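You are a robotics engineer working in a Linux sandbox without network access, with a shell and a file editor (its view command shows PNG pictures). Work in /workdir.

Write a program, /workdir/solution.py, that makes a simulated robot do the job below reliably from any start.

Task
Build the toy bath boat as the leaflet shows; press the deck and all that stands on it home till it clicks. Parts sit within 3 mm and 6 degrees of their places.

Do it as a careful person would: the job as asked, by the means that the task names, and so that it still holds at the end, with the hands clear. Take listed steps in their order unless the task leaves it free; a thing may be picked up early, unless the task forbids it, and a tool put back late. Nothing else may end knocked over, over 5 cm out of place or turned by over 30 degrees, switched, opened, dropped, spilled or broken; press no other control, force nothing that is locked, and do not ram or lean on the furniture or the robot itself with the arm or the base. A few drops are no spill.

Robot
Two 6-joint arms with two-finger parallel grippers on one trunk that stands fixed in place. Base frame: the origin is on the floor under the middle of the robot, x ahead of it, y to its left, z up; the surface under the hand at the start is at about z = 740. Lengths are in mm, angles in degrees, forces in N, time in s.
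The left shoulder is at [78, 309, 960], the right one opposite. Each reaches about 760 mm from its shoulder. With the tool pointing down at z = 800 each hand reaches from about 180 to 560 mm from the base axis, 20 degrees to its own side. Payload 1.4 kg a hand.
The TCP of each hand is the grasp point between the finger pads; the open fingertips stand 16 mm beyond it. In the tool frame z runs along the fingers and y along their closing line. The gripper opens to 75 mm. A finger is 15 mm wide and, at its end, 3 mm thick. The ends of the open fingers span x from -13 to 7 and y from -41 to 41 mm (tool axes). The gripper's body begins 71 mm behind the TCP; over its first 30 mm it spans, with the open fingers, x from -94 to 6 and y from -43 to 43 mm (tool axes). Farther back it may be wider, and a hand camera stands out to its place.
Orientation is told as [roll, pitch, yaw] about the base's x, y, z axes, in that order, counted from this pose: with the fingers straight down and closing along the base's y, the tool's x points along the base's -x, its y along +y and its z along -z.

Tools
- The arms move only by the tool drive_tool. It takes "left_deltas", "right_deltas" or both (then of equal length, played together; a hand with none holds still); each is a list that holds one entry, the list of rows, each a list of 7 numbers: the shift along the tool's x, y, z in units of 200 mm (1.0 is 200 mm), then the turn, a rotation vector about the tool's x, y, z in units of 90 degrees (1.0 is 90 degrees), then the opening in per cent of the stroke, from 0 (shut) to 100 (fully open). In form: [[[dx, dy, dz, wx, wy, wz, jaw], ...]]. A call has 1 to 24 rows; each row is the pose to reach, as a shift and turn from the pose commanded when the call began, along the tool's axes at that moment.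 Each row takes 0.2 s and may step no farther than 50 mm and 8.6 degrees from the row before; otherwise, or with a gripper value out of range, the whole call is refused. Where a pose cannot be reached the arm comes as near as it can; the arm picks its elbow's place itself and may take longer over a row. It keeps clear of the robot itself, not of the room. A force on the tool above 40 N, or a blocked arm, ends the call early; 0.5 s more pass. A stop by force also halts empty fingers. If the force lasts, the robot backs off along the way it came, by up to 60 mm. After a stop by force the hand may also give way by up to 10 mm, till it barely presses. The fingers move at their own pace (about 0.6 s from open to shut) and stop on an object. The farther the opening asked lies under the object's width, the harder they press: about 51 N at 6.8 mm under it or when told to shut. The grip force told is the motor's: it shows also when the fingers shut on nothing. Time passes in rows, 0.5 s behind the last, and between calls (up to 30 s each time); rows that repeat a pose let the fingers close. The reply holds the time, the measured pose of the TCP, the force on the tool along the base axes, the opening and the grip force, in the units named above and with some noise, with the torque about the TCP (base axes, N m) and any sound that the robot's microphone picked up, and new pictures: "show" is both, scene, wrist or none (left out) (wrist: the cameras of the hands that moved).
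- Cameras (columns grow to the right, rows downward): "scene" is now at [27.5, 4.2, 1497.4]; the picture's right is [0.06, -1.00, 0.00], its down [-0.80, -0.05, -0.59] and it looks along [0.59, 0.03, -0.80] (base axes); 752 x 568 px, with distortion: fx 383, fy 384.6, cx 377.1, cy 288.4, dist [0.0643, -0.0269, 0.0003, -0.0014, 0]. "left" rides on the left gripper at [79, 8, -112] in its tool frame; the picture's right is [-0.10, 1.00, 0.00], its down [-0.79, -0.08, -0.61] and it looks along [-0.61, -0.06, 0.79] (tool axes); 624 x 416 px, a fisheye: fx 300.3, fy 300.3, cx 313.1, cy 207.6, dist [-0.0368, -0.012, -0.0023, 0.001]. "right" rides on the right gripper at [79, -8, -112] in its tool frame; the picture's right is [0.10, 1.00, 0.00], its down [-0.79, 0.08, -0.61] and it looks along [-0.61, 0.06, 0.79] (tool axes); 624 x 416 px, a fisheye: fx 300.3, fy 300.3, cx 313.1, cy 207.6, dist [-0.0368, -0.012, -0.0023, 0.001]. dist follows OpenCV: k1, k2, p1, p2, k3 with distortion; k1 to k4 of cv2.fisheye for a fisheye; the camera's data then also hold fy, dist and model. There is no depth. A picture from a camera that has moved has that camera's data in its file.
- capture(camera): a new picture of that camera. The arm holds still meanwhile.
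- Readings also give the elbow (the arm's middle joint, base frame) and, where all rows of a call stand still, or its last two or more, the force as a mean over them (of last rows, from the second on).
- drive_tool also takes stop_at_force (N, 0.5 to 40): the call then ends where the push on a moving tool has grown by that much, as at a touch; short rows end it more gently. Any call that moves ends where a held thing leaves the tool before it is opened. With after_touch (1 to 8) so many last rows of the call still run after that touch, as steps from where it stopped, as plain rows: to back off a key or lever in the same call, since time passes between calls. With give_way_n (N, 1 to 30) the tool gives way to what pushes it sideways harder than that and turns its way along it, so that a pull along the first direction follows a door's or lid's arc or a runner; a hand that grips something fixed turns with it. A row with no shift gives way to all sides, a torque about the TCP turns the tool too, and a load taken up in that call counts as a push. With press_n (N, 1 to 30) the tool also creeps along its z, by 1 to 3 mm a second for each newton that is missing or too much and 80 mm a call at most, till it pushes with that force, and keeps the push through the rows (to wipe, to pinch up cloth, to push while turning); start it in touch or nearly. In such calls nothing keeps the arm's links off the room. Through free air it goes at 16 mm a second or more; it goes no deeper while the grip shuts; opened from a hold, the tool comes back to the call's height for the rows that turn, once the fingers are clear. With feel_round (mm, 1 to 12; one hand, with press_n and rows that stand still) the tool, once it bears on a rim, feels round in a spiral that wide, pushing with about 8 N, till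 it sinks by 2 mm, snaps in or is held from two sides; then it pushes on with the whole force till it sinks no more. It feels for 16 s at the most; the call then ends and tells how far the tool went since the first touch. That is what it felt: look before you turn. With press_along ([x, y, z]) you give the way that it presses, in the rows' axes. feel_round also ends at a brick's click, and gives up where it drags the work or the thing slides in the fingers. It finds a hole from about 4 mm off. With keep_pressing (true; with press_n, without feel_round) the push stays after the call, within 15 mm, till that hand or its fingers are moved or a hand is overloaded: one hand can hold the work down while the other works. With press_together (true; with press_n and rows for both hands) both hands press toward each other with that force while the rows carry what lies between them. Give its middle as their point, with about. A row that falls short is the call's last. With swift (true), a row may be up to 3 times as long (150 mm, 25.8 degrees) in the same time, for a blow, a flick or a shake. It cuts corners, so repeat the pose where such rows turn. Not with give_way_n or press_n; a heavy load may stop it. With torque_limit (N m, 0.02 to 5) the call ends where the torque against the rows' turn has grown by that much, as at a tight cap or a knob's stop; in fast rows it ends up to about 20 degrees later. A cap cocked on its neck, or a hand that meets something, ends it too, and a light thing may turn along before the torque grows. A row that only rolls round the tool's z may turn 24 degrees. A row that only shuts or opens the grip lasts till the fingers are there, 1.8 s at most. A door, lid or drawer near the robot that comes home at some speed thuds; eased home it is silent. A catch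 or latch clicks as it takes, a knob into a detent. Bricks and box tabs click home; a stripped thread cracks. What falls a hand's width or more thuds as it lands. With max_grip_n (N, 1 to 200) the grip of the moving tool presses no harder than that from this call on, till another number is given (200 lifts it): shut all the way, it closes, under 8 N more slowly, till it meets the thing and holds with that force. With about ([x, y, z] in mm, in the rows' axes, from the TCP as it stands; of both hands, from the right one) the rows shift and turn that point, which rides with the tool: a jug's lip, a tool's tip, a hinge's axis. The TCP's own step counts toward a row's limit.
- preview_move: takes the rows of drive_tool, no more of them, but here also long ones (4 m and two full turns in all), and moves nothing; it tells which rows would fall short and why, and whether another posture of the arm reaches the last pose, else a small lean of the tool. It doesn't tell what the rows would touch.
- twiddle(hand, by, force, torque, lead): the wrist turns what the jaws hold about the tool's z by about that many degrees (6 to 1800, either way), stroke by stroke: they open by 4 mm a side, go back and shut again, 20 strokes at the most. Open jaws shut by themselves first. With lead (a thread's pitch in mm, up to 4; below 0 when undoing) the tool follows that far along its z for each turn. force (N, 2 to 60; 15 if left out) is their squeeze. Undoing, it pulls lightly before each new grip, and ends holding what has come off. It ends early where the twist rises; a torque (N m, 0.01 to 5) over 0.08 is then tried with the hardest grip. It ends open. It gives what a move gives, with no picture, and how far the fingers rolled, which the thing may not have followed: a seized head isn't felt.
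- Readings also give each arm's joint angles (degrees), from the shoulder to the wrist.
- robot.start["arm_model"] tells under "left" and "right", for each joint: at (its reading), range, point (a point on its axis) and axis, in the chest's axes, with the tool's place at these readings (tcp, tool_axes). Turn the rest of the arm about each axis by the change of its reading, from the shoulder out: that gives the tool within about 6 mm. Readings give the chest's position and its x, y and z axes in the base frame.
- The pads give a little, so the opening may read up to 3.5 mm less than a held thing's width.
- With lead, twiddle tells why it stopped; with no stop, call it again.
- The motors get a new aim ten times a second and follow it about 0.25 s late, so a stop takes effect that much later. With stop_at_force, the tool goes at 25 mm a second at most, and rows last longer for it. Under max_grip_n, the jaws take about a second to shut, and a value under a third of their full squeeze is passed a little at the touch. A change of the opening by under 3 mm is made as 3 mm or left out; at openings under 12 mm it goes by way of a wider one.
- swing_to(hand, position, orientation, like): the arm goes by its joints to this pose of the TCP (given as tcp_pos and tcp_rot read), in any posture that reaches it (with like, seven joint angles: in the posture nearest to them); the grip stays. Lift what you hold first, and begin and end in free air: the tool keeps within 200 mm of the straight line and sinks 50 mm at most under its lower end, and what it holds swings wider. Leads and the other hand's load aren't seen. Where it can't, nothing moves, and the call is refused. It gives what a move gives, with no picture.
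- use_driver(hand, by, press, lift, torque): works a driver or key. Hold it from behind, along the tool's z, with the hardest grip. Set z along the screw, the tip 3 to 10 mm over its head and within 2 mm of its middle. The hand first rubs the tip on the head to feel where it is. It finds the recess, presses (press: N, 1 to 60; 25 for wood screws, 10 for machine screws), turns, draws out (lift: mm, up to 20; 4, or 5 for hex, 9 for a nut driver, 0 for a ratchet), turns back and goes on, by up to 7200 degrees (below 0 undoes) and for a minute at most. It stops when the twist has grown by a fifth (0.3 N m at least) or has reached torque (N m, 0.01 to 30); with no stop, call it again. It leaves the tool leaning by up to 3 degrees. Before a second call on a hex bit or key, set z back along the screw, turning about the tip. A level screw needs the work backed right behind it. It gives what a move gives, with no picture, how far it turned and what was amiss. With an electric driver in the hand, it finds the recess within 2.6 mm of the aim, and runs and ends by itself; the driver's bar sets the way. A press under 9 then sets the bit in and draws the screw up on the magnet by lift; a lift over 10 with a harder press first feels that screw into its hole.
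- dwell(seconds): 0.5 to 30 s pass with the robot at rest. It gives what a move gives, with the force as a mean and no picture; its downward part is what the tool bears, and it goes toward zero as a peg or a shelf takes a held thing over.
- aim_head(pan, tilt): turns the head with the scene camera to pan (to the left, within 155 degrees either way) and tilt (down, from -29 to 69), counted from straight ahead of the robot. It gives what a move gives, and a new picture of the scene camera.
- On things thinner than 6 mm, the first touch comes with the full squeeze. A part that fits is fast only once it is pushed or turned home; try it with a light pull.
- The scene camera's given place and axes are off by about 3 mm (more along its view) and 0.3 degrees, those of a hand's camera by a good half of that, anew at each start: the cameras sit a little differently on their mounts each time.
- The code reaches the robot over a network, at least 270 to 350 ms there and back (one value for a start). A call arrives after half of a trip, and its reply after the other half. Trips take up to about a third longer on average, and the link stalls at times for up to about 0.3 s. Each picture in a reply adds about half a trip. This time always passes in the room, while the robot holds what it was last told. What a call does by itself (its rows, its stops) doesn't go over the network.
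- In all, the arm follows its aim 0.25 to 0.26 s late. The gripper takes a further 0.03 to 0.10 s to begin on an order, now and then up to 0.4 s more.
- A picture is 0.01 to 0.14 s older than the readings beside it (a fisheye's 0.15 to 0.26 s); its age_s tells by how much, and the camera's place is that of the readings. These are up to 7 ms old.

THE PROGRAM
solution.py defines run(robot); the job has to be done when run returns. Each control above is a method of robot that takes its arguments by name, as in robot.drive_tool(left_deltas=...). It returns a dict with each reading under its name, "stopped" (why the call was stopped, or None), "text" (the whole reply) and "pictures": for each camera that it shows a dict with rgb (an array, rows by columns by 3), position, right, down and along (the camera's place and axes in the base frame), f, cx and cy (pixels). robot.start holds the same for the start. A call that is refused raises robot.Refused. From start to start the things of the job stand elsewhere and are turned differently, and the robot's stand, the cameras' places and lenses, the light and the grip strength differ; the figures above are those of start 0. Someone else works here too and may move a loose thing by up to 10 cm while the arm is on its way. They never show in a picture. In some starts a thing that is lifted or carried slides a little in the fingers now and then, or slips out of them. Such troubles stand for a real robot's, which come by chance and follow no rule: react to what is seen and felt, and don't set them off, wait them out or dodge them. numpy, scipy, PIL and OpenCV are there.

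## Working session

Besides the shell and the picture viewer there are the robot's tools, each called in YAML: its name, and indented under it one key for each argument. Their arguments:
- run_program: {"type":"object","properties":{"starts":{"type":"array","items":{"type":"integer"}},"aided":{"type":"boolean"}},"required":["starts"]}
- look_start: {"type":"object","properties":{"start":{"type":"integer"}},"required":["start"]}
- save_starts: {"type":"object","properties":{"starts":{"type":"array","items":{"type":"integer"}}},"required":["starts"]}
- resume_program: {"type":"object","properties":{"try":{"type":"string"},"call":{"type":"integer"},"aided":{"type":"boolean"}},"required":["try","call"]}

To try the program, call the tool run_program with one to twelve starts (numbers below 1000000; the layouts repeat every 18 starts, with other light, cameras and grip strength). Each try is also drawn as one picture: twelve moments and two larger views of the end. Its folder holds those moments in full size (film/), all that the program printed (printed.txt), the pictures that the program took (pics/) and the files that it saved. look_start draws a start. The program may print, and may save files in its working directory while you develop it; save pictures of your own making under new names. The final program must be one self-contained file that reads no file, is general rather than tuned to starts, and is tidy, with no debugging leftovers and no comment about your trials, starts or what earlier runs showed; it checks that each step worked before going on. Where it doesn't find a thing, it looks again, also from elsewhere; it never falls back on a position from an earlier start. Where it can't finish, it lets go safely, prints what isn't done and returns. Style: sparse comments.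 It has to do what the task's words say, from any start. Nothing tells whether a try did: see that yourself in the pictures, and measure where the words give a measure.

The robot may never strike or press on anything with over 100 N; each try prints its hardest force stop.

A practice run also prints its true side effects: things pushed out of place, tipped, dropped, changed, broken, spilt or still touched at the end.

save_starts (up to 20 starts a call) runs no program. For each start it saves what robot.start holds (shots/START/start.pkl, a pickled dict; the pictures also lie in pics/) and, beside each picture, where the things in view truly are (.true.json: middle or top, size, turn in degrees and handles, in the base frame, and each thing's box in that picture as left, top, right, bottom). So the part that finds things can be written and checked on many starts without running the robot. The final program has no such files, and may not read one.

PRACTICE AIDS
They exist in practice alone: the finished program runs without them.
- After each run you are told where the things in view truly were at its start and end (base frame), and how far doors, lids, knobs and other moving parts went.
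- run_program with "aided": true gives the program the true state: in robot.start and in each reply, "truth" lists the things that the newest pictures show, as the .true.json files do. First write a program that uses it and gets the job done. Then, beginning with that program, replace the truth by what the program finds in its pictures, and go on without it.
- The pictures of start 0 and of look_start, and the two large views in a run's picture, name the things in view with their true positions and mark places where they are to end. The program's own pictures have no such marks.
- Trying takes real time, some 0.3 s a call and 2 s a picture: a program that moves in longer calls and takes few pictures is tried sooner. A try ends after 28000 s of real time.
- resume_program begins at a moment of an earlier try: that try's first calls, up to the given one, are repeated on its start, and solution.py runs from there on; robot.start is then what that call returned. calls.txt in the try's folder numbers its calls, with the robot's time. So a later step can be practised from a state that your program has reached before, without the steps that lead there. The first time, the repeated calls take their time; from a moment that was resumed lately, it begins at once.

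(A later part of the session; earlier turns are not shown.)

```bash
cd /workdir; tail -30 src/b_*; cat src/d_* src/e_*
```

```text
    "cabin": painted("white", soft_box(40, 20, 0, 27.9, 2.6, 1), peg(-28.2, 0, 4.9, 27, 36.1, 1),
                     peg(-4.1, 0, 4.9, 27, 36.1, 1), plug(24.2, 7.9, 12.1, 27, 35.8, 1))
    + painted("glass", *[across(lathe([(4, -20.1), (4, 20.1)], x, 16.4, 16)) for x in (-27.2, -9.1, 9.1, 27.2)]),
    "stack": painted("yellow", lathe([(9, 0), (9, 29)])) + painted("black", lathe([(9, 29), (9, 40)])),
    "wheelhouse": painted("blue", soft_box(13, 18, 0, 25.5, 2.3, 1), plug(0, 7.5, 11.7, 24, 32, 1))
    + painted("glass", box(0, 13.1, -12.8, 12.8, 12.7, 21.3), box(-9, 9, -18.1, 18.1, 12.7, 21.3)),
    "roof": painted("red", soft_box(15, 22, 0, 10.4, 3.7, 1), peg(0, 0, 2.8, 9, 19, 0.8)),
    "beacon": painted("green", lathe([(7.5, 0)] + [(7.5 * np.cos(e), 10.5 + 7.5 * np.sin(e)) for e in np.radians(range(0, 81, 20))])),
    "mast": painted("white", lathe([(7, 0), (7, 16.9), (4.7, 19.9)]), lathe([(4.7, 5), (4.7, 80.2)]), peg(0, 0, 3.1, 79, 90, 0.8)),
    "pennant": painted("blue", lathe([(6, 0), (6, 19), (4, 21)]), across(prism([(-5, 1.5), (-5, 19.5), (-34.3, 10.6)], -0.8, 0.8))),
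    "board": painted("wood", box(-70, 70, -27.8, 27.8, 0, 9.8), *[peg(x, 0, 2.9, 9, 20, 0.8) for x in (-43, 43)]),
}.items()}

FINGERTIP = 15.5
FINGER_SECTIONS = ((FINGERTIP, -5.9, 6.7, 2.8, 0.1), (-10.8, -27.7, 6.5, 7.6, 0.6),
                   (-46.6, -65.3, 6.1, 23, 4.3), (-60.8, -65.3, 6.1, 26.3, 4.3))


@functools.lru_cache(maxsize=None)
def gripper(width, side, whole=True):
    """The gripper at an opening, in the tool's axes; its fingers alone unless whole."""
    solids, h = [box(-9, 11.5, width / 2 - 34.6, width / 2 + 20, -72.8, -66.3)], width / 2
    for s in (-1, 1):
        cuts = [np.array([(back, s * (h + relief), z), (front, s * h, z), (front, s * (h + thick), z), (back, s * (h + relief + 3), z)])
                for z, back, front, thick, relief in FINGER_SECTIONS]
        solids += [np.concatenate(cuts[:2]), np.concatenate(cuts[1:])]
    if whole:
        solids += [box(-96, 6, -44, 44, -86, -69), box(-97, -64, -h - 8, h + 8, -70, -46), lathe([(33, -210), (33, -85)], -44, 0, 12),
                   box(-15, 70, 0, 14, -124, -112), box(78, 96, -7, 23, -138, -112), box(62, 82, -7, 23, -130, -114)]
    return Shape(painted("finger", *[points * [1, side, 1] for points in solids]), 4.0 if whole else 1.5)

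# ---------------------------------------------------------------- the arms

OPEN, FIRM, GENTLE = 75.0, 200.0, 12.0
JOINT_LOW = np.array([-148.0, -88, 24, -88, 2, -118])
JOINT_HIGH = np.array([173.0, 118, 175, 88, 178, 118])
JOINT_ZERO = np.array([0.0, 0, 90, 0, 90, 0])
LINKS = np.array([[20, 0, 0], [0, 0, 264], [245, 0, 60], [74, 0, 0], [35, 0, 0], [131.3, 0, -44]])
FLANGE = np.array([[0.0, 0, 1], [0, 1, 0], [-1, 0, 0]])
STIFFNESS = np.radians([80.0, 80, 80, 10, 10, 10]) * 1000
LINK_KG = np.array([1.5, 1.0, 0.4, 0.4, 0.7])
ERROR_SIGMAS = np.r_[[1.5] * 5, 2.5, 0.01, 0.08, 0.1, 0.35, 0.35, 0.2, [0.2] * 6, [6.0] * 3, [0.4] * 2, [0.7] * 2]
ERROR_REST = spread(0.4, 0.4, 0.4, 0.1, 0.1, 0.12)
PLATFORM_FRONT, PLATFORM_TOP = 154.0, 893.0
HAND_CORNERS = np.r_[box(78, 96, -23, 23, -138, -112), box(-97, 6, -44, 44, -86, -60), [(-10, 0, -210), (0, 0, FINGERTIP)]]


def platform_gap(T):
    """How far the hand, at one or many poses, keeps from the platform that the arms stand on."""
    X = T[..., :3, :3] @ HAND_CORNERS.T + T[..., :3, 3:]
    return np.maximum(X[..., 0, :] - PLATFORM_FRONT, X[..., 2, :] - PLATFORM_TOP).min(-1)


class Arm:
    """Kinematics of one arm, and a linear model of how its true pose differs from the one it reads."""

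    def __init__(self, name, belief):
        self.name, self.side, self.belief = name, 1 if name == "left" else -1, belief
        self.foot = np.array([60.0, 300.0 * self.side, 960.0])
        self.signs = np.array([-self.side, 1, 1, 1, self.side, -self.side])
        self.rest = belief.grow(ERROR_REST)
        slots = slice(self.rest.start, belief.grow(np.diag(ERROR_SIGMAS ** 2)).stop)
        self.hand = Frame(np.eye(4), None, belief, slots)
        self.mount = Frame(np.eye(4), self.hand, belief, belief.grow(spread(1.5, 1.0, 1.6, 0.15, 0.15, 0.15)))
        self.q = self.aim = self.width = self.force = self.load = None
        self.jaw, self.squeeze, self.parked, self.adrift = OPEN, FIRM, False, False

    def skeleton(self, q):
        """Axes and places of the joints, and the tool's pose."""
        R, p, axes, places = np.eye(3), self.foot, [], []
        for axis, sign, degrees, link in zip("zyyyzx", self.signs, q - JOINT_ZERO, LINKS):
            axes.append(sign * R[:, "xyz".index(axis)])
            places.append(p)
            R = R @ rot(axis, sign * degrees)
            p = p + R @ link
        return np.array(axes), np.array(places), pose(p, R @ FLANGE)

    def forward(self, q):
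        return self.skeleton(q)[2]

    def joints(self, T, least_elbow=14.0):
        """Joint angles for one or many tool poses; the elbow comes out at its least where the pose is too far."""
        R = T[..., :3, :3]
        wrist = T[..., :3, 3] - 44 * R[..., 0] - 166.3 * R[..., 2] - self.foot
        pan = np.arctan2(wrist[..., 1], wrist[..., 0])
        c, s = np.cos(pan)[..., None], np.sin(pan)[..., None]
        out, side = c * R[..., 0, :] + s * R[..., 1, :], c * R[..., 1, :] - s * R[..., 0, :]
        pitch = np.arctan2(-R[..., 2, 2], out[..., 2])
        r = np.hypot(wrist[..., 0], wrist[..., 1]) - 20 - 74 * np.cos(pitch)
        z = wrist[..., 2] + 74 * np.sin(pitch)
        upper, lower = 264.0, np.hypot(245, 60)
        bend = np.arccos(np.clip((r * r + z * z - upper ** 2 - lower ** 2) / (2 * upper * lower), -1, 1))
        bend = np.maximum(bend, np.radians(least_elbow) - np.arctan2(60, 245))
        shoulder = np.arctan2(r, z) - np.arctan2(lower * np.sin(bend), upper + lower * np.cos(bend))
        elbow = bend + np.arctan2(60, 245) - np.pi / 2
        q = np.stack([pan, shoulder, elbow, pitch - shoulder - elbow, np.arcsin(np.clip(side[..., 2], -1, 1)),
                      np.arctan2(side[..., 0], side[..., 1])], -1)
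        return wrap(np.degrees(q)) * self.signs + JOINT_ZERO

    def nearest(self, T):
        """Joint angles within the limits that come near a pose."""
        return np.clip(self.joints(T, JOINT_LOW[2] + 1), JOINT_LOW + 1, JOINT_HIGH - 1)

    def strain(self, T):
        """What poses cost for lying near the joints' limits or close to the robot; infinite beyond them."""
        q = self.joints(T)
        room = np.minimum(q - JOINT_LOW, JOINT_HIGH - q)
        cost = (np.maximum(1 - room / [30, 20, 35, 20, 30, 25], 0) ** 2 * 3).sum(-1)
        wrist = T[..., :3, 3] - 44 * T[..., :3, 0] - 166 * T[..., :3, 2]
        cramped = (np.linalg.norm((wrist - self.foot)[..., :2], axis=-1) < 150) | (wrist[..., 0] < 130) | (platform_gap(T) < 22)
        return np.where((room.min(-1) > 1) & ~cramped, cost, np.inf)

    def pushing(self, T, force):
        """The pose to command so that the tool, held up at T, pushes with this force."""
        q = self.joints(T)
        return self.forward(q + np.degrees(self.jacobian(q)[:3].T @ force) / STIFFNESS)

    def shape(self, width=None):
        return gripper(round(2 * (self.width if width is None else width)) / 2, self.side)

    def forearm(self, T):
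        """Points along the middle of the links between elbow and hand."""
        places = self.skeleton(self.nearest(T))[1]
        return np.concatenate([np.linspace(a, b, n) for a, b, n in zip(places[2:], places[3:], (10, 4, 3))])

    def jacobian(self, q):
        axes, places, T = self.skeleton(q)
        return np.radians(np.r_[np.cross(axes, T[:3, 3] - places).T, axes.T])

    def error_terms(self, q):
        axes, places, T = self.skeleton(q)
        J = self.jacobian(q)
        centres = np.array([places[1:3].mean(0), places[2:4].mean(0), places[4], places[5], apply(T, [-34, 0, -80])])
        sag = np.array([axes[j] @ np.cross(LINK_KG[max(j - 1, 0):] @ (centres[max(j - 1, 0):] - places[j]), -UP) for j in range(6)]) / 102
        lean = np.radians(np.r_[np.cross(np.eye(3), T[:3, 3] - self.foot).T, np.eye(3)])[:, :2]
        lengths = np.r_[unit(np.diff(places[1:4], axis=0)).T, np.zeros((3, 2))]
        return np.c_[np.eye(6), J, J * sag, J * np.radians(q - [0, 30, 100, 40, 90, 0]), np.eye(6)[:, :3], lean, lengths]

    def read(self, T):
        q = self.joints(T)
        if self.q is not None:
            keep = np.exp(-np.abs(q - self.q).max() / 60 - 0.002)
            self.belief.fade(self.rest, keep, (1 - keep ** 2) * ERROR_REST)
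        self.q, self.hand.base, self.hand.gain = q, T, self.error_terms(q)

    def as_read(self, T):
        """What the readings show when the tool truly is at T."""
        reading = T
        for _ in range(2):
            reading = nudge(T, -self.error_terms(self.joints(reading)) @ self.belief.x[self.hand.slots])
        return reading


def reading_pose(reply, hand):
    R = Rotation.from_euler("xyz", reply[hand + "_tcp_rot"], degrees=True).as_matrix()
    return pose(reply[hand + "_tcp_pos"], R @ TOOL_DOWN)



# ---------------------------------------------------------------- the parts and their places

X_AXIS, Y_AXIS = np.eye(3)[:2]
DEEP, SHORT = (0.0, 0.0, 5.5), (0.4, 0.0, 10.5)
# Points on the pads that may meet a hold, with what they cost; with the pads' very corners, a finger may graze the table.
CORNERS = ((4.9, 0.0, 14.0), (-4.7, 0.0, 13.4))
PAD_POINTS = {DEEP: 0.0, SHORT: 0.4, (3.2, 0.0, 12.0): 1.2, (-3.5, 0.0, 11.5): 1.2, (0.4, 0.0, 13.0): 2.5, CORNERS[0]: 5.0, CORNERS[1]: 5.0}

# A hold: its middle, the line the jaws close along (None round the part's z), its width and what it costs.
Hold = collections.namedtuple("Hold", "middle axis width cost")
# A kind of part: how many turns about z look alike (0: all), its pad point for fitting, and its holds, that for fitting first.
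Kind = collections.namedtuple("Kind", "symmetry pad holds")
KINDS = {
    "hull": Kind(1, DEEP, [Hold((x, 0, 30), Y_AXIS, 58, abs(x) / 60) for x in (0, -40, 32, -80)] + [Hold((-100.8, 0, 33), X_AXIS, 3, 3)]),
    "ballast": Kind(2, SHORT, [Hold((0, 0, 13.5), Y_AXIS, 22, 0), Hold((0, 0, 11), X_AXIS, 40, 0.3)]),
    "axle": Kind(2, SHORT, [Hold((0, y, 0), X_AXIS, 5, 0) for y in (8, -8, 0)] + [Hold((0, y, 12), Y_AXIS, 14, 2) for y in (38, -38)]),
    "deck": Kind(1, SHORT, [Hold((-12, 0, 18.8), Y_AXIS, 28.4, 0), Hold((-10, 0, 10), Y_AXIS, 58, 0.2), Hold((-79.5, 0, 28), None, 11.4, 3)]),
    "bollard": Kind(0, DEEP, [Hold((0, 0, 13), None, 15, 0)]),
    "ring": Kind(0, SHORT, [Hold((0, 0, 6.6), None, 32, 0)]),
    "cabin": Kind(1, DEEP, [Hold((0, 0, 22), Y_AXIS, 40, 0), Hold((-28.2, 0, 33), None, 9.8, 4)]),
    "stack": Kind(0, DEEP, [Hold((0, 0, 35), None, 18, 0.5), Hold((0, 0, 24), None, 18, 0)]),
    "wheelhouse": Kind(1, DEEP, [Hold((0, 0, 19), Y_AXIS, 36, 0), Hold((0, 0, 17), X_AXIS, 26, 0)]),
    "roof": Kind(2, SHORT, [Hold((0, 0, 6.6), Y_AXIS, 44, 0), Hold((0, 0, 6.6), X_AXIS, 30, 0), Hold((0, 0, 16), None, 5.6, 3)]),
    "beacon": Kind(0, SHORT, [Hold((0, 0, 7), None, 15, 0)]),
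    "mast": Kind(0, DEEP, [Hold((0, 0, 46), None, 9.4, 0)]),
    "pennant": Kind(1, DEEP, [Hold((0, 0, 14), None, 12, 0)]),
    "board": Kind(2, None, []),
}

REVERSIBLE = ("ballast", "axle", "ring")
APT_TO_LIE = ("stack", "wheelhouse", "pennant")
MAST_PEGS = ((-40.5, 0, 9.8), (40.5, 0, 9.8))

# A step of the leaflet: the part, the step it stands on, its place there, the height at which it first meets that, whether it clicks.
Step = collections.namedtuple("Step", "kind on place entry clicks")
STEPS = {
    "ballast": Step("ballast", "hull", (28.2, 0, 3.6), 6.0, False),
    "axle": Step("axle", "hull", (-14.1, 0, 28.9), 13.6, False),
    "deck": Step("deck", "hull", (0, 0, 32.7), 8.0, True),
    "port bollard": Step("bollard", "deck", (42.2, 16.1, 12.8), 6.6, True),
    "starboard bollard": Step("bollard", "deck", (42.2, -16.1, 12.8), 6.6, True),
    "lower ring": Step("ring", "deck", (-79.5, 0, 12.8), 20.8, False),
    "upper ring": Step("ring", "deck", (-79.5, 0, 21.9), 11.7, False),
    "cabin": Step("cabin", "deck", (-17.1, 0, 12.8), 8.0, True),
    "aft stack": Step("stack", "cabin", (-28.2, 0, 28.1), 8.0, True),
    "fore stack": Step("stack", "cabin", (-4.1, 0, 28.1), 8.0, True),
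    "wheelhouse": Step("wheelhouse", "cabin", (24.2, 0, 28.1), 7.7, True),
    "roof": Step("roof", "wheelhouse", (0, 0, 25.9), 6.1, True),
    "beacon": Step("beacon", "roof", (0, 0, 10.8), 8.2, True),
    "mast": Step("mast", "deck", (72.4, 0, 12.8), 10.6, True),
    "pennant": Step("pennant", "mast", (0, 0, 80.4), 9.6, True),
}

# A grasp: the tool's pose in the part's axes, and the hold it uses.
Grasp = collections.namedtuple("Grasp", "T hold pad cost")


def grasp(hold, closing, approach, pad, cost=0.0):
    R = np.c_[np.cross(closing, approach), closing, approach]
    return Grasp(pose(hold.middle - R @ pad, R), hold, pad, cost + hold.cost)


def likenesses(kind):
    n = KINDS[kind].symmetry or 24
    return [pose(R=rot("z", 360 * k / n)) for k in range(n)]


def apart(kind, A, B):
    """By how many degrees two poses of a part differ in looks."""
    R = A[:3, :3].T @ B[:3, :3]
    if not KINDS[kind].symmetry:
        return angle(R[2], UP)
    return min(np.degrees(np.linalg.norm(rotvec(R @ alike[:3, :3]))) for alike in likenesses(kind))


@functools.lru_cache(maxsize=None)
def fitting_grasps(kind):
    """Grasps from straight above with the jaws across the boat (along it for the axle), in the axes of the part's place."""
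    _, pad, holds = KINDS[kind]
    if kind == "axle":
        return [grasp(hold, s * X_AXIS, -UP, pad) for hold, s in zip(holds, (1, -1))]
    return [grasp(holds[0], s * Y_AXIS, -UP, pad) for s in (1, -1)]


@functools.lru_cache(maxsize=None)
def all_grasps(kind):
    grasps = []
    for hold in KINDS[kind].holds:
        lines = [rot("z", a) @ X_AXIS for a in range(0, 360, 10)] if hold.axis is None else [hold.axis, -hold.axis]
        for closing in lines:
            for a in np.radians(np.arange(0, 360, 5)):
                approach = turn(closing * a) @ -UP
                grasps += [grasp(hold, closing, approach, pad, cost) for pad, cost in PAD_POINTS.items()]
    return grasps, np.array([g.T for g in grasps]), np.array([g.cost for g in grasps])


@functools.lru_cache(maxsize=None)
def rests(kind):
    """The ways in which a part can lie on the table, upright first."""
    found = []
    for down in [-UP] + [s * axis for axis in (X_AXIS, Y_AXIS) for s in (-1, 1)] + [UP]:
        R = SHAPES[kind].toppled(aligning(down, -UP))
        alike = [T[:3, :3] @ R[2] * s for T in likenesses(kind) for s in ((1, -1) if kind in REVERSIBLE else (1,))]
        if all(angle(up, other[2]) > 25 for up in alike for other in found):
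            found.append(R)
    return found


def resting(shape, R, xy):
    """The pose in which a shape so turned lies on the table with its middle over xy."""
    return pose(np.r_[xy[:2] - (R @ shape.middle)[:2], TABLE - (shape.extremes @ R[2]).min()], R)


def on_table(mm, degrees):
    return spread(mm, mm, 0.1, 0.1, 0.1, degrees)


class Part(Body):
    """A thing of the job; its state is lost, loose, held or fitted."""

    def __init__(self, kind, belief):
        super().__init__(SHAPES[kind], Frame(np.eye(4), None, belief, belief.grow(on_table(1, 1))))
        self.kind, self.state, self.fallen = kind, "lost", False
        self.support = self.grasp = self.origin = None

    @property
    def T(self):
        return self.frame.world()

    @property
    def middle(self):
        return apply(self.T, self.shape.middle)

    @property
    def upright(self):
        return self.T[2, 2] > 0.95 or self.kind == "axle" and abs(self.T[2, 1]) < 0.2

    @property
    def ways(self):
        return rests(self.kind)[:None if self.fallen or self.kind in APT_TO_LIE else 1]

    def lay(self, T, mm, degrees):
        A = lever(-T[:3, :3] @ self.shape.middle)
        self.frame.reset(T, A @ on_table(mm, degrees) @ A.T)
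        self.state = "loose"
```

```bash
cd /workdir; cat src/f_* src/g_*
```

```text
# ---------------------------------------------------------------- finding parts

Sighting = collections.namedtuple("Sighting", "score T")
OPPONENTS = np.array([[1, -1, 0] / np.sqrt(2), [1, 1, -2] / np.sqrt(6)], np.float32).T


def hue_and_saturation(rgb):
    c = rgb @ OPPONENTS
    return np.degrees(np.arctan2(c[..., 1], c[..., 0])), np.linalg.norm(c, axis=-1) / (rgb.mean(-1) + 0.1)


def likeness(relative):
    """For each paint, on faces that look up and on those that don't, how much each pixel is like it, from -1 to 1."""
    hue, saturation = hue_and_saturation(relative)
    light, grey = relative.mean(-1), ramp(saturation, 0.3, 0.16)
    bright, dark = grey * ramp(light, 1.03, 1.2), ramp(light, 0.8, 0.52)
    maps = {}
    for paint, colour in COLOURS.items():
        own_hue, own_saturation = hue_and_saturation(np.array(colour))
        maps[paint] = [ramp(saturation / (own_saturation + 1e-6), 0.15, 0.6) * ramp(np.abs(wrap(hue - own_hue)), 24, 12)] * 2
    maps["table"] = [grey * ramp(light, 0.4, 0.55) * ramp(light, 1.3, 1.15)] * 2
    maps["white"] = [bright, (bright + grey * ramp(light, 0.5, 0.7)) / 2]
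    maps["steel"] = [0.65 * grey * ramp(light, 0.75, 0.95), grey * ramp(light, 0.95, 0.75) * ramp(light, 0.3, 0.45)]
    maps["black"], maps["glass"] = [grey * dark] * 2, [0.5 + dark / 2] * 2
    return [(2 * m - 1).astype(np.float32) for paint in PAINTS for m in maps[paint]]


def grid(centre, stride, half):
    steps = np.arange(-half, half + 1) * stride
    return (np.stack(np.meshgrid(steps, steps), -1) + centre).astype(np.float32)


def sample(image, uv):
    return cv2.remap(image.astype(np.float32), uv, None, cv2.INTER_LINEAR)


def beside(template, stride):
    """How many pixels each cell of a template lies outside its shape."""
    return cv2.distanceTransform((template < 0).astype(np.uint8), cv2.DIST_L2, 3) * stride


class Finder:
    """Finds a part in what the known ones leave unexplained of a picture: first by its colours, then by its edges."""

    def __init__(self, view, known, kind, shape):
        self.view, self.known, self.kind, self.shape = copy.copy(view), known, kind, shape
        self.view.frame = Frame(view.frame.world())
        uv = np.stack(np.meshgrid(np.arange(0, view.size[0], 2), np.arange(0, view.size[1], 2)), -1).reshape(-1, 2) + 0.5
        X = view.on_level(uv, TABLE)
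        depth, paint, _ = view.cast(known, uv)
        self.table = self._mask((X[:, 0] > 190) & (np.hypot(X[:, 0] - 60, np.abs(X[:, 1]) - 300) < 830) & (np.abs(X[:, 1]) < 760), 0)
        self.free = ~self._mask(np.isfinite(view.cast(view.blockers, uv)[0]) | ~view.shows(uv), 4)
        self.relative = view.image / self._bare_table(self.free & self.table & ~self._mask(np.isfinite(depth), 2))
        maps = likeness(self.relative)
        for k in np.unique(paint[np.isfinite(depth)]):
            explained = (np.maximum(maps[2 * k], maps[2 * k + 1]) > -0.7) | (self.relative.mean(-1) < 0.3)
            self.free &= ~(self._mask(paint == k, 2 if view.lens.fisheye else 1) & explained)
        self.maps = [m * self.free for m in maps]

    def _mask(self, cells, grow):
        mask = cv2.resize(cells.reshape(self.view.size[1] // 2, -1).astype(np.uint8), tuple(self.view.size), interpolation=cv2.INTER_NEAREST)
        return cv2.dilate(mask, np.ones((2 * grow + 1,) * 2, np.uint8)) > 0

    def _bare_table(self, clear):
        """The picture as it would be with nothing on the table: its light, shade and tint."""
        image, clear = self.view.image[::4, ::4], clear[::4, ::4]
        bare = np.ones_like(image)
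        for blur, tolerance in ((25, 0.45), (14, 0.25), (8, 0.14)):
            relative = image / bare
            weight = (clear & (np.abs(relative.mean(-1) - 1) < tolerance) & (hue_and_saturation(relative)[1] < 0.13)).astype(np.float32)
            total = cv2.GaussianBlur(image * weight[..., None], (0, 0), blur) + 0.02 * bare
            bare = total / (cv2.GaussianBlur(weight, (0, 0), blur)[..., None] + 0.02)
        return cv2.resize(bare, tuple(self.view.size))

    def _scale(self, X):
        return self.view.lens.f[0] / np.linalg.norm(X - self.view.frame.base[:3, 3]) * (1 if self.view.lens.fisheye else 1.1)

    def _render(self, T, rays):
        """Which of the maps each ray should agree with (-1 beside the shape), and the surface's normal."""
        eye = inv(T) @ self.view.frame.base
        depth, paint, normal = self.shape.cast(eye[:3, 3], rays.reshape(-1, 3) @ eye[:3, :3].T)
        normal = normal @ T[:3, :3].T
        return np.where(np.isfinite(depth), 2 * paint + (normal[:, 2] < 0.6), -1).reshape(rays.shape[:2]), normal.reshape(rays.shape)

    def _patch(self, T, cells):
        """A grid of pixels round the shape, and its step."""
        middle = apply(T, self.shape.middle)
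        radius = self.shape.radius * self._scale(middle)
        stride = max(radius / cells, 0.6)
        return grid(self.view.project(middle), stride, int((1.3 * radius + 6) / stride)), stride

    def seeds(self):
        """The middles of the patches that have the part's main colour and about its size."""
        paint = self.shape.paints[np.argmax(self.shape.balls[:, 3] * (self.shape.paints != STEEL))]
        marks = (self.maps[2 * paint + (paint == STEEL)] > 0.1) & self.table
        _, _, stats, centres = cv2.connectedComponentsWithStats(marks.astype(np.uint8))
        seeds = []
        for area, centre in zip(stats[1:, 4], centres[1:]):
            share = area / self._scale(self.view.on_level(centre, TABLE + 10)) ** 2 / self.shape.area
            if 0.07 < share < 3 and area > 5:
                seeds.append((abs(np.log(share / 0.7)), centre))
        return [centre for _, centre in sorted(seeds, key=lambda seed: seed[0])[:8]]

    def slide(self, turns, centre, cells, play):
        """For each way of lying, the place near a pixel where the shape covers most of its colours; the best first."""
        shape, view = self.shape, self.view
        radius = shape.radius * self._scale(view.on_level(centre, TABLE + 10))
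        stride = max(radius / cells, 0.8)
        half, play = int(1.3 * radius / stride) + 1, int(play * radius / stride) + 2
        rays, window = view.lens.rays(grid(centre, stride, half)), grid(centre, stride, half + play)
        maps = functools.lru_cache(None)(lambda k: sample(cv2.blur(self.maps[k], (int(stride) // 2 * 2 + 1,) * 2), window))
        results = []
        for R in turns:
            level = apply(resting(shape, R, np.zeros(2)), shape.middle)[2]
            template = self._render(resting(shape, R, view.on_level(centre, level)), rays)[0]
            total = sum(cv2.matchTemplate(maps(k), (template == k).astype(np.float32), cv2.TM_CCORR) for k in np.unique(template) if k >= 0)
            if np.ndim(total):
                v, u = np.unravel_index(total.argmax(), total.shape)
                results.append(Sighting(total.max(), resting(shape, R, view.on_level(centre + (np.array([u, v]) - play) * stride, level))))
        return sorted(results, key=lambda sighting: -sighting.score)

    def refine(self, T, reach=0):
        """Fits the edges from a rough pose, and rates the result by them, by its colours and by the bare table round it."""
        probe = Part(self.kind, Belief())
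        probe.shape, belief = self.shape, probe.frame.belief
        probe.lay(T, 4 + reach / 2, 8)
        outline, prior = Outline(self.view, probe, self.known), belief.x.copy()
        if reach and len(outline.points) >= 4:
            belief.slide([(outline, outline.search(reach, 1.0)[0])], prior)
        outline = belief.fit([(self.view, probe)], self.known, (4, 2.5, 2) if self.view.lens.fisheye else (2, 1.5), prior)[0][0]
        uv, stride = self._patch(probe.T, 35)
        template, free = self._render(probe.T, self.view.lens.rays(uv))[0], sample(self.free, uv) > 0.9
        inside, distance = (template >= 0) & free, beside(template, stride)
        rim = (distance > 1.5) & (distance < 3.5 + stride + self._scale(probe.middle)) & free
        if inside.sum() <= 0.3 * (template >= 0).sum():
            return Sighting(0.0, probe.T)
        fill = sum(sample(self.maps[k], uv)[inside & (template == k)].sum() for k in np.unique(template[inside])) / inside.sum()
        bare = sample(self.maps[0], uv)[rim].sum() / (rim.sum() + 1e-6)
        return Sighting(outline.support(0.7) * ramp(fill, -0.5, 0.5) * (0.25 + 0.75 * ramp(bare, -0.4, 0.8)), probe.T)

    def identify(self, centre, ways):
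        """The poses that the part may have near a pixel."""
        symmetry, turns = KINDS[self.kind].symmetry, []
        for R in ways:
            period = 360 if abs(R[2, 2]) < 0.99 else 360 // symmetry if symmetry else 1
            turns += [rot("z", a) @ R for a in range(0, period, 10)]
        rough, chosen = self.slide(turns, centre, 13, 0.9), []
        for score, T in rough:
            if len(chosen) < 5 and score > 0.75 * rough[0].score and all(apart(self.kind, T, other) > 25 for other in chosen):
                chosen.append(T)
        for spins in ((-8, -4, 0, 4, 8), (-2, -1, 0, 1, 2)):
            closer = [self.slide([rot("z", a) @ T[:3, :3] for a in spins], self.view.project(apply(T, self.shape.middle)), 28, 0.2) for T in chosen]
            chosen = [found[0].T for found in closer if found]
        return [self.refine(T) for T in chosen]

    def decide(self, sightings):
        """Of rival poses, the one that best explains the pixels where they differ, each under the light that suits it."""
        best = max(sightings, key=lambda sighting: sighting.score, default=Sighting(0.0, None))
        rivals = [best] + [s for s in sightings if s.score > 0.7 * best.score and apart(self.kind, s.T, best.T) > 25
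                           and np.linalg.norm(apply(s.T - best.T, self.shape.middle)) < self.shape.radius / 2]
        if len(rivals) < 2:
            return best
        uv, stride = self._patch(best.T, 70)
        rays, seen = self.view.lens.rays(uv), sample(self.relative, uv)
        drawn = [self._render(rival.T, rays) for rival in rivals]
        near = (np.min([beside(template, stride) for template, _ in drawn], 0) < 5) & (sample(self.free, uv) > 0.9)
        plain, models = np.dstack([np.ones(near.shape), (uv - uv.mean((0, 1))) / np.ptp(uv[..., 0])]), []
        for template, normal in drawn:
            terms = [(template // 2 == paint)[..., None] * np.dstack([plain, normal, normal[..., 2] ** 2]) for paint in np.unique(self.shape.paints)]
            terms.append((template < 0)[..., None] * np.dstack([plain, np.exp(-beside(template, stride) / 4)]))
            terms = cv2.GaussianBlur(np.dstack(terms).astype(np.float32), (0, 0), 1.1 / stride)[near]
            models.append(terms @ np.linalg.solve(terms.T @ terms + 0.05 * np.eye(terms.shape[1]), terms.T @ seen[near]))
        weight = np.var(models, 0).sum(1)
        return rivals[np.argmin([((model - seen[near]) ** 2).sum(1) @ weight / rival.score for model, rival in zip(models, rivals)])]


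# ---------------------------------------------------------------- moving and looking

LEAD = np.r_[9.0, 9.0, 12.0, np.radians([1.5, 1.5, 1.5])]
HOVER = 35.0


class Setback(Exception):
    """Something did not go as planned; the job takes stock and tries again."""


class Rig:
    def __init__(self, robot):
        self.robot, self.belief = robot, Belief()
        self.arms = [Arm(name, self.belief) for name in HANDS]
        self.head = Frame(np.eye(4), Frame(np.eye(4)), self.belief, self.belief.grow(spread(2, 2, 3.5, 0.3, 0.3, 0.3)))
        self.parts = [Part(kind, self.belief) for kind in ["hull"] + [step.kind for step in STEPS.values()] + ["board"]]
        self.hull, self.board = self.parts[0], self.parts[-1]
        self.clicks = 0
        self.note(robot.start)
        for arm in self.arms:
            arm.aim = arm.hand.base
            arm.mount.base = inv(arm.aim) @ camera_pose(robot.start["pictures"][arm.name])

    @property
    def known(self):
        return [part for part in self.parts if all(p.state != "lost" for p in self.parts if p.frame in part.frame.chain())]

    def carried(self, part):
        """A part and all that is fitted on it."""
        return [other for other in self.parts if part.frame in other.frame.chain()]

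    def note(self, reply):
        for arm in self.arms:
            arm.read(reading_pose(reply, arm.name))
            arm.width, arm.force = reply[arm.name + "_grip_width"], np.array(reply[arm.name + "_ft_force"])
        self.clicks += any(word in line for line in reply.get("text", "").splitlines() if "heard" in line for word in ("snap", "click"))

    def drive(self, arm, aims, mm=40.0, degrees=7.0):
        """Plays commanded poses, in steps of at most that size."""
        path = [arm.aim]
        for aim in aims:
            path += between(path[-1], aim, mm, degrees)
        for first in range(1, len(path), 24):
            steps = [inv(arm.aim) @ T for T in path[first:first + 24]]
            rows = [np.r_[T[:3, 3] / 200, np.degrees(rotvec(T[:3, :3])) / 90, arm.jaw / OPEN * 100].tolist() for T in steps]
            reply = self.robot.drive_tool(**{arm.name + "_deltas": [rows]}, max_grip_n=arm.squeeze, show="none")
            self.note(reply)
            arm.aim, arm.parked = path[first:first + 24][-1], False
            if reply["stopped"] or "out of reach" in reply["text"]:
                arm.aim, arm.adrift = arm.hand.base, True
                raise Setback(f"the {arm.name} arm stopped: {reply['stopped'] or 'out of reach'}")

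    def set_jaws(self, arm, width, squeeze=None):
        arm.jaw, arm.squeeze = min(width, OPEN), squeeze or arm.squeeze
        for _ in range(4):
            before = arm.width
            self.drive(arm, [arm.aim] * 3)
            if abs(arm.width - before) < 0.4 or abs(arm.width - arm.jaw) < 1.5:
                break

    def aim_for(self, arm, T):
        return arm.forward(arm.nearest(arm.as_read(T)))

    def glide(self, arm, T, mm=15.0):
        """A short straight move to a true pose."""
        self.drive(arm, [self.aim_for(arm, step) for step in between(arm.hand.T, T, mm, 5)], mm + 10)

    def lift(self, arm, height=HOVER):
        self.glide(arm, shifted(arm.hand.T, UP * height), 8)

    def settle(self, arm, T, tolerance=0.7, span=25.0, height=1.5, tries=8):
        """Corrects for the joints' friction until the tool, and what lies within span of it, is at T."""
        target = self.aim_for(arm, T)
        for k in range(tries + 1):
            error = gap(target, arm.hand.base)
            miss = max(np.linalg.norm(error[:2]), abs(error[2]) * tolerance / height, np.linalg.norm(error[3:]) * span)
            if miss < tolerance * (1 + 0.08 * k) or k == tries:
                return miss
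            lead = gap(arm.aim, target)
            lead = np.clip(lead + 0.6 * error, -LEAD, LEAD) if k or (np.abs(lead) < LEAD).all() else np.zeros(6)
            self.drive(arm, [arm.forward(arm.nearest(nudge(target, lead)))])

    def lower(self, arm, T):
        """Goes straight down toward T until it is there or something holds the tool up."""
        target, stalls = arm.as_read(T), 0
        for _ in range(30):
            error, height = gap(target, arm.hand.base), arm.hand.base[2, 3]
            if -error[2] < 0.3 or stalls >= 2 and height - arm.aim[2, 3] > 9:
                return
            step = np.r_[0.5 * error[:2], -min(2.0, 1.2 - error[2]), 0.3 * error[3:]]
            self.drive(arm, [arm.forward(arm.nearest(nudge(arm.aim, step)))])
            stalls = stalls + 1 if height - arm.hand.base[2, 3] < 0.25 * -step[2] else 0

    def press(self, arm, force):
        self.drive(arm, [arm.pushing(arm.hand.base, -UP * force)] * 2, 6, 2)

    def room(self, arm, T, limit, width=None, load=None, without=()):
        """The gap, up to the limit, between the arm with its hand at T and its load (shape, pose in the hand) and the parts."""
        movers = [(arm.shape(width), T)] + ([(load[0], T @ load[1])] if load else [])
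        limit, forearm = min(limit, platform_gap(T) - 8), arm.forearm(T)
        for part in self.known:
            if part.state != "held" and part not in without:
                there = part.T
                limit = part.shape.distance(apply(inv(there), forearm), limit + 42) - 42
                for shape, place in movers:
                    limit = clearance(shape, place, part.shape, there, limit)
        return limit

    def raised(self, arm, T, height, load):
        points = arm.shape().extremes if load is None else np.r_[arm.shape().extremes, apply(load[1], load[0].extremes)]
        for _ in range(2):
            T = arm.forward(arm.nearest(shifted(T, UP * max(0.0, TABLE + height - apply(T, points)[:, 2].min()))))
        return T

    def travel(self, arm, goal):
        """With the other arm aside, goes up, across by the joints and down, as low as the parts allow."""
        for other in self.arms:
            if other is not arm:
                self.park(other)
        self._travel(arm, goal)

    def _travel(self, arm, goal):
        load = (arm.load.shape, arm.load.frame.T) if arm.load else None
        routes = []
        for height in (45, 80, 125, 175, 210):
            qa, qb = (arm.nearest(self.raised(arm, T, height, load)) for T in (arm.hand.T, goal))
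            n = int(np.ceil(np.abs((qb - qa) * [1.6, 1.4, 1, 1, 1, 1]).max() / 6 + 1e-6))
            over = [self.raised(arm, arm.forward(qa + (qb - qa) * k / n), height, load) for k in range(n + 1)]
            up, down = between(arm.hand.T, over[0], 25, 5), between(over[-1], goal, 25, 5)
            room = min(min(self.room(arm, T, 18, load=load) for T in over), min(self.room(arm, T, 2, load=load) for T in up + down) + 16)
            routes.append((room, up + over[1:] + down))
            if room >= 17.9:
                break
        self.drive(arm, [self.aim_for(arm, T) for T in max(routes, key=lambda route: route[0])[1]], 48, 7.4)

    def park(self, arm):
        if not arm.parked:
            self._travel(arm, pose((200, 520 * arm.side, 985), rot("z", 58 * arm.side) @ TOOL_DOWN))
            if arm.adrift:
                # After a stop only an absolute move tells again which pose is commanded.
                turned = Rotation.from_matrix(arm.aim[:3, :3] @ TOOL_DOWN).as_euler("xyz", degrees=True)
                self.note(self.robot.swing_to(hand=arm.name, position=arm.aim[:3, 3].tolist(), orientation=turned.tolist()))
            arm.parked, arm.adrift = True, False

    def view(self, arm=None):
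        """A new picture from an arm's camera, or from the head's."""
        camera = arm.name if arm else "scene"
        picture = self.robot.capture(camera=camera)["pictures"][camera]
        if arm:
            arm.read(camera_pose(picture) @ inv(arm.mount.base))
        else:
            self.head.parent.base = camera_pose(picture)
        return View(picture, arm.mount if arm else self.head, [Body(a.shape(), a.hand) for a in self.arms])

    def calibrate_mount(self, arm):
        """Finds the camera's place on the hand from the outline of the open fingers."""
        view = self.view(arm)
        view.blockers = []
        _, self.belief.P = self.belief.fit([(view, Body(gripper(round(arm.width, 1), arm.side, False), arm.hand))], reaches=(10, 6, 4, 2, 2))

    def match(self, view, parts=None):
        """Fits parts to a picture; each one's support then tells whether it was where expected (None: not in sight)."""
        belief, bodies, close = self.belief, self.known, view.lens.fisheye
        prior, eye = belief.x.copy(), view.frame.world()[:3, 3]
        for part in parts or bodies:
            part.support = None
        outlines = [Outline(view, part, bodies) for part in parts or bodies if not close or np.linalg.norm(part.middle - eye) < 600]
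        outlines = [outline for outline in outlines if outline.trust.sum() >= 5]
        shifts = []
        for outline in outlines:
            reach = min(3 * belief.doubt(view, outline.body) + 3, 45)
            shift, score = outline.search(reach, 2.0 if reach > 12 else 1.0)
            if score > (0.4 if outline.trust.mean() > 0.7 else 0.2):
                shifts.append((outline, shift))
        if shifts:
            belief.slide(shifts, prior)
        seen = [outline.body for outline in outlines]
        for reaches in ((5, 3) if close else (2.5, 2), (2,)):
            if seen:
                outlines, P = belief.fit([(view, part) for part in seen], bodies, reaches, prior)
                for outline in outlines:
                    outline.body.support = outline.support()
                seen = [part for part in seen if part.support > SEEN]
        if seen:
            belief.P = P
        else:
            belief.x = prior

    def look(self, arm):
        """Takes in a picture of a hand's camera, minding that its load may have slid."""
        view, part, belief = self.view(arm), arm.load, self.belief
        if part:
            x, P, before = belief.x.copy(), belief.P.copy(), part.frame.T
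            A = lever(before[:3, 3] - part.grasp.pad)
            slide = A @ spread(1.5, 0.1, 3, 0.3, 5, 0.3) @ A.T
            part.frame.loosen(slide)
            self.match(view, [part])
            moved = np.linalg.norm(apply(part.frame.T - before, part.shape.extremes), axis=1).max()
            belief.x, belief.P = x, P
            if moved > 1.3:
                part.frame.loosen(slide)
        self.match(view)
```

```bash
cd /workdir; cat src/h_* src/i_*
```

```text
# ---------------------------------------------------------------- planning

# A move of one part: the arm, its grasp, how far the jaws open at either end, and where the part goes.
Move = collections.namedtuple("Move", "arm grasp opening release goal")
SPOTS = np.array([(x, y) for x in range(270, 500, 40) for y in range(-400, 401, 40)], float)
# A part that is let go leaning this much still comes to stand.
ASLANT = [rot(axis, degrees) for axis in "xy" for degrees in (8, -8)]


def slant(T):
    """What tool poses cost for leaning, above all sideways."""
    return 2 * (1 + T[..., 2, 2]) + 12 * T[..., 2, 1] ** 2


def lowest(arm, T, width):
    """How high over the table the hand is at one or many poses; its body counts as lower than its fingertips."""
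    points = arm.shape(width).extremes
    return (T[..., 2, :3] @ points.T + T[..., 2, 3:] - np.where(points[:, 2] < -20, 5.0, 0.0)).min(-1) - TABLE


def reachable(arm, *poses):
    return all(np.isfinite(arm.strain(arm.as_read(T))) for T in poses)


class Planner:
    def __init__(self, rig):
        self.rig = rig

    def others(self, part):
        carried = self.rig.carried(part)
        return [other for other in self.rig.known if other not in carried]

    def opening(self, arm, part, place, g, extras=(12.0, 7.0)):
        """How far the jaws can be open round a part lying at place, on the way down and up; None if there is no room."""
        T, grazing = place @ g.T, g.pad in CORNERS
        way = [shifted(T, UP * up) for up in (0, 10, 22, HOVER)]
        if not reachable(arm, T, way[2]) or clearance(arm.shape(g.hold.width + 2.5), T, part.shape, place, 1.0) < 0.1:
            return None
        for extra in (6.0,) if grazing else extras:
            width = min(g.hold.width + extra, OPEN)
            if (lowest(arm, T, width) > (-1.0 if grazing else 0.2)
                    and all(clearance(arm.shape(width), step, part.shape, place, 1.0) > 0.3 for step in way)
                    and all(self.rig.room(arm, step, 2.0, width, without=self.rig.carried(part)) > 0.9 for step in way)):
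                return width
        return None

    def fitting(self, part, seat):
        """The move that takes an upright part straight to its place on the boat, or None."""
        options = []
        for arm in self.rig.arms:
            for g in fitting_grasps(part.kind):
                there = arm.strain(seat @ g.T)
                options += [(there + arm.strain(part.T @ alike @ g.T), arm, g, alike) for alike in likenesses(part.kind)]
        for cost, arm, g, alike in sorted(options, key=lambda option: option[0]):
            if not np.isfinite(cost):
                break
            turned = g._replace(T=alike @ g.T)
            opening = self.opening(arm, part, part.T, turned)
            release = opening and self.opening(arm, part, seat, g, (8.0, 5.0))
            if release:
                return Move(arm, turned, opening, release, seat @ inv(alike))
        return None

    def fitting_strain(self, kind, places, seat):
        """For many upright places of a part, what its best grasp for the boat would cost there."""
        best = np.full(len(places), np.inf)
        for arm in self.rig.arms:
            for g in fitting_grasps(kind):
                there = arm.strain(seat @ g.T)
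                for alike in likenesses(kind)[::1 if KINDS[kind].symmetry else 3] if np.isfinite(there) else ():
                    best = np.minimum(best, there + arm.strain(places @ (alike @ g.T)))
        return best

    def shared_grasps(self, arm, part, *places):
        """What each grasp costs for keeping clear of the table with the part lying in all these ways."""
        _, Ts, costs = all_grasps(part.kind)
        for place in places:
            costs = costs + np.where(lowest(arm, place @ Ts, 14) < -1, np.inf, slant(place @ Ts))
        return costs

    def righting_strain(self, part, places):
        """For many places of a part lying one way, what the best grasp that could stand it up would cost there."""
        grasps, best = all_grasps(part.kind)[0], np.full(len(places), np.inf)
        for arm in self.rig.arms:
            costs = np.min([self.shared_grasps(arm, part, places[0], resting(part.shape, R, np.zeros(2))) + 3 * (R[2, 2] < 1)
                            for R in [np.eye(3)] + ASLANT], 0)
            usable = (k for k in np.argsort(costs)[:min(300, np.isfinite(costs).sum())]
                      if clearance(arm.shape(grasps[k].hold.width + 2.5), grasps[k].T, part.shape, np.eye(4), 1.0) > 0.1)
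            for k in itertools.islice(usable, 12):
                best = np.minimum(best, costs[k] + arm.strain(places @ grasps[k].T))
        return best

    def places(self, part, R, keep_off):
        """Resting poses at the free spots of the table, turned every way about the vertical, and what they cost."""
        taken = np.concatenate([apply(other.T, other.shape.probes[::5])[:, :2] for other in self.others(part)] + [keep_off])
        room = np.linalg.norm(SPOTS[:, None] - taken, axis=2).min(1) - part.shape.radius
        costs = np.maximum(0, 1 - room / 90) * 2 + np.linalg.norm(SPOTS - part.middle[:2], axis=1) / 400
        free = np.flatnonzero(room > min(25, np.sort(room)[-8]))
        free = free[np.argsort(costs[free])[:45]]
        turns = [resting(part.shape, rot("z", a) @ R, np.zeros(2)) for a in range(0, 360, 15)]
        return np.array([shifted(T, np.r_[spot, 0]) for spot in SPOTS[free] for T in turns]), np.repeat(costs[free], len(turns))

    def put_down(self, arm, part, g, places, costs):
        """The cheapest of these resting poses for a part in a grasp: its cost, the jaws' opening there and the pose."""
        costs = costs + arm.strain(places @ g.T)
        for k in np.argsort(costs)[:6]:
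            if np.isfinite(costs[k]) and all(clearance(part.shape, places[k], other.shape, other.T, 12) >= 12 for other in self.others(part)):
                release = self.opening(arm, part, places[k], g)
                if release:
                    return costs[k], release, places[k]
        return np.inf, None, None

    def transfer(self, part, places, costs):
        """The cheapest move that takes a part to one of these resting poses, or None."""
        places, costs = places[np.isfinite(costs)], costs[np.isfinite(costs)]
        if not len(places):
            return None
        grasps, Ts, _ = all_grasps(part.kind)
        options = []
        for arm in self.rig.arms:
            cost = self.shared_grasps(arm, part, part.T, places[0]) + arm.strain(part.T @ Ts)
            options += [(cost[k], arm, grasps[k]) for k in np.flatnonzero(np.isfinite(cost))]
        least, best, tested = np.inf, None, 0
        for cost, arm, g in sorted(options, key=lambda option: option[0]):
            if cost + costs.min() >= least or tested > (40 if best else 400):
                break
            if cost + (costs + arm.strain(places @ g.T)).min() < least:
                opening, tested = self.opening(arm, part, part.T, g), tested + 1
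                total, release, goal = self.put_down(arm, part, g, places, cost + costs) if opening else (np.inf, None, None)
                if total < least:
                    least, best = total, Move(arm, g, opening, release, goal)
        return best

    def staging(self, part, seat, keep_off):
        """A move that stands a part up within easy reach, or else one that brings that nearer; None if it can't be grasped."""
        for R in [np.eye(3)] + ASLANT * (not part.upright):
            places, costs = self.places(part, R, keep_off)
            move = self.transfer(part, places, costs + self.fitting_strain(part.kind, self.places(part, np.eye(3), keep_off)[0], seat))
            if move:
                return move
        for R in sorted(rests(part.kind), key=lambda R: angle(R[2], part.T[2, :3]))[:1 if part.upright else None]:
            places, costs = self.places(part, R, keep_off)
            move = self.transfer(part, places, costs + self.righting_strain(part, places))
            if move:
                return move
        return None

    def pull(self, part):
        """How to draw a part nearer with the back of a finger laid on it: the arm, the tool's pose there and the stroke."""
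        probes, options = apply(part.T, part.shape.probes), []
        top = probes[:, 2].max()
        for arm in self.rig.arms:
            out, hand = unit((part.middle - arm.foot) * [1, 1, 0]), arm.shape(OPEN)
            tipping = probes[probes @ out < (probes @ out).min() + 0.45 * (probes[:, 2] - TABLE)]
            stroke = -out * max(40.0, 0.8 * part.shape.radius)
            for lean, roll, beyond in itertools.product((80, 72, 60, 48), (90, -90), (40, 28, 20, 12, 4)):
                R = rot("z", heading(out)) @ rot("y", -lean) @ TOOL_DOWN @ rot("z", roll)
                tip = np.array([0.4, -np.sign(R[2, 1]) * (OPEN / 2 + 3), FINGERTIP])
                T = pose(np.r_[(part.middle + out * beyond)[:2], top + 14] - R @ tip, R)
                if not reachable(arm, shifted(T, out * 4)):
                    continue
                while (drop := clearance(hand, T, part.shape, part.T, 8.0)) > 0.3 and lowest(arm, T, OPEN) > 0:
                    T = shifted(T, -UP * max(drop, 0.5))
                way = [shifted(T, UP * HOVER), T, shifted(T, stroke / 2), shifted(T, stroke)]
                if lowest(arm, T, OPEN) > 1 and hand.distance(apply(inv(T), tipping), 2.0) > 1 and reachable(arm, *way):
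                    room = min(self.rig.room(arm, step, 8.0, OPEN, without=[part]) for step in way)
                    options += [((80 - lean) / 12 - beyond / 20 + arm.strain(T) / 3 - room / 4, arm, T, stroke)] * bool(room > 3)
        return min(options, key=lambda option: option[0])[1:] if options else None

    def lookouts(self, point, radius=0.0, without=()):
        """Poses from which a hand's camera has a point close and clear before it, the best first, each from another side."""
        options, sights = [], []
        for arm, swing, lean, back in itertools.product(self.rig.arms, (0, -40, 40), (-15, 0, 15, 30, 45), (0, 45, 90, 150)):
            R = rot("z", heading(point - arm.foot) + swing) @ rot("y", -lean) @ TOOL_DOWN
            T = pose(point - R[:, 2] * (70 + 0.7 * radius + back), R)
            cost = arm.strain(T) + abs(swing) / 60 + abs(lean) / 40 + back / 40 + 1.0 * arm.parked
            if np.isfinite(cost) and lowest(arm, T, OPEN) > 35:
                options.append((cost, arm, T))
        for _, arm, T in sorted(options, key=lambda option: option[0]):
            eye = apply(T, arm.mount.T[:3, 3])
            line = np.linspace(point, eye, 40)
            hidden = any(part.shape.distance(apply(inv(part.T), line), 12) < 12 for part in self.rig.known if part not in without)
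            if not hidden and all(angle(eye - point, sight) > 18 for sight in sights) and self.rig.room(arm, T, 20, OPEN) > 19:
                sights.append(eye - point)
                yield arm, T


# ---------------------------------------------------------------- keeping track of the parts

SEARCH_ORDER = ("hull", "deck", "board", "mast", "cabin", "axle", "wheelhouse", "roof", "stack", "ring", "pennant", "beacon", "bollard", "ballast")
SWEEP = [(x, y, TABLE) for x, ys in ((620, (420, 140, -140, -420)), (370, (-520, -260, 0, 260, 520))) for y in ys]
FOUND = 0.3


class Scout:
    def __init__(self, rig, planner):
        self.rig, self.planner, self.mirages = rig, planner, []

    def finder(self, view, part):
        solids = [(apply(inv(part.T) @ other.T, points), paint) for other in self.rig.carried(part) for points, paint in other.shape.solids]
        return Finder(view, self.rig.known, part.kind, Shape(solids) if len(solids) > len(part.shape.solids) else part.shape)

    def gather(self, view):
        """Looks in a picture for the parts that are lost."""
        rig = self.rig
        for part in sorted((part for part in rig.parts if part.state == "lost"), key=lambda part: SEARCH_ORDER.index(part.kind)):
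            finder = self.finder(view, part)
            sightings = [finder.decide(finder.identify(seed, part.ways)) for seed in finder.seeds() if part.kind != "mast" or part.fallen]
            if part.kind == "mast" and rig.board.state != "lost":
                sightings += [finder.refine(rig.board.T @ pose(peg), 3) for peg in MAST_PEGS]

            def merit(sighting):
                return sighting.score / 2 ** sum(kind == part.kind and np.linalg.norm(sighting.T[:3, 3] - p) < 30 for kind, p in self.mirages)

            best = max((sighting for sighting in sightings if sighting.score > FOUND), key=merit, default=None)
            if best:
                part.lay(best.T, 8, 6)
                rig.match(view, [part])

    def overview(self):
        """With the arms aside, checks from above that the parts are where they are thought to be, and looks for those that aren't."""
        rig = self.rig
        for arm in rig.arms:
            rig.park(arm)
        view, loose = rig.view(), [part for part in rig.known if part.state == "loose"]
        x, P = rig.belief.x.copy(), rig.belief.P.copy()
        for part in loose:
            part.frame.loosen(on_table(1.5, 2))
        rig.match(view)
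        rig.belief.x, rig.belief.P = x, P
        for part in loose:
            if part.support is not None and part.support < (0.2 if part.kind in ("ballast", "mast") else 0.4):
                part.state = "lost"
        self.gather(view)

    def find(self, kind):
        """The loose parts of a kind; where the head sees none, the hands' cameras search the table."""
        rig = self.rig
        self.overview()
        for spot in SWEEP * 2 + [None]:
            parts = [part for part in rig.known if part.kind == kind and part.state == "loose"]
            if parts:
                return parts
            for arm, T in itertools.islice(self.planner.lookouts(np.array(spot), 110), 1) if spot else ():
                view = self.visit(arm, T)
                rig.match(view)
                self.gather(view)
            for part in rig.parts:
                part.fallen |= part.state == "lost" and spot == SWEEP[-1]
        raise Setback(f"no {kind} is in sight")

    def visit(self, arm, T):
        arm.jaw = OPEN
        self.rig.travel(arm, T)
        return self.rig.view(arm)

    def inspect(self, part):
        """Makes sure from close by where a part is and which way round."""
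        rig = self.rig
        for arm, T in itertools.islice(self.planner.lookouts(part.middle, part.shape.radius, rig.carried(part) + [rig.board]), 2):
            view, before, middle = self.visit(arm, T), part.T, part.middle
            part.state = "lost"
            rig.match(view)
            finder = self.finder(view, part)
            guesses = [before, pose(middle, rot("z", 180)) @ pose(-middle) @ before]
            sightings = [finder.refine(guess, 10) for guess in guesses]
            best = finder.decide(sightings + (finder.identify(view.project(middle), part.ways) if part.kind != "mast" or part.fallen else []))
            part.state = "loose"
            if best.score > FOUND:
                if apart(part.kind, best.T, before) < 4 and np.linalg.norm(apply(best.T, finder.shape.middle) - middle) < 6:
                    part.frame.loosen(on_table(1.5, 2))
                else:
                    part.lay(best.T, 8, 6)
                return rig.match(view, [part])
        self.mirages.append((part.kind, part.T[:3, 3]))
        part.state = "lost"
        raise Setback(f"the {part.kind} is not where it seemed")
```

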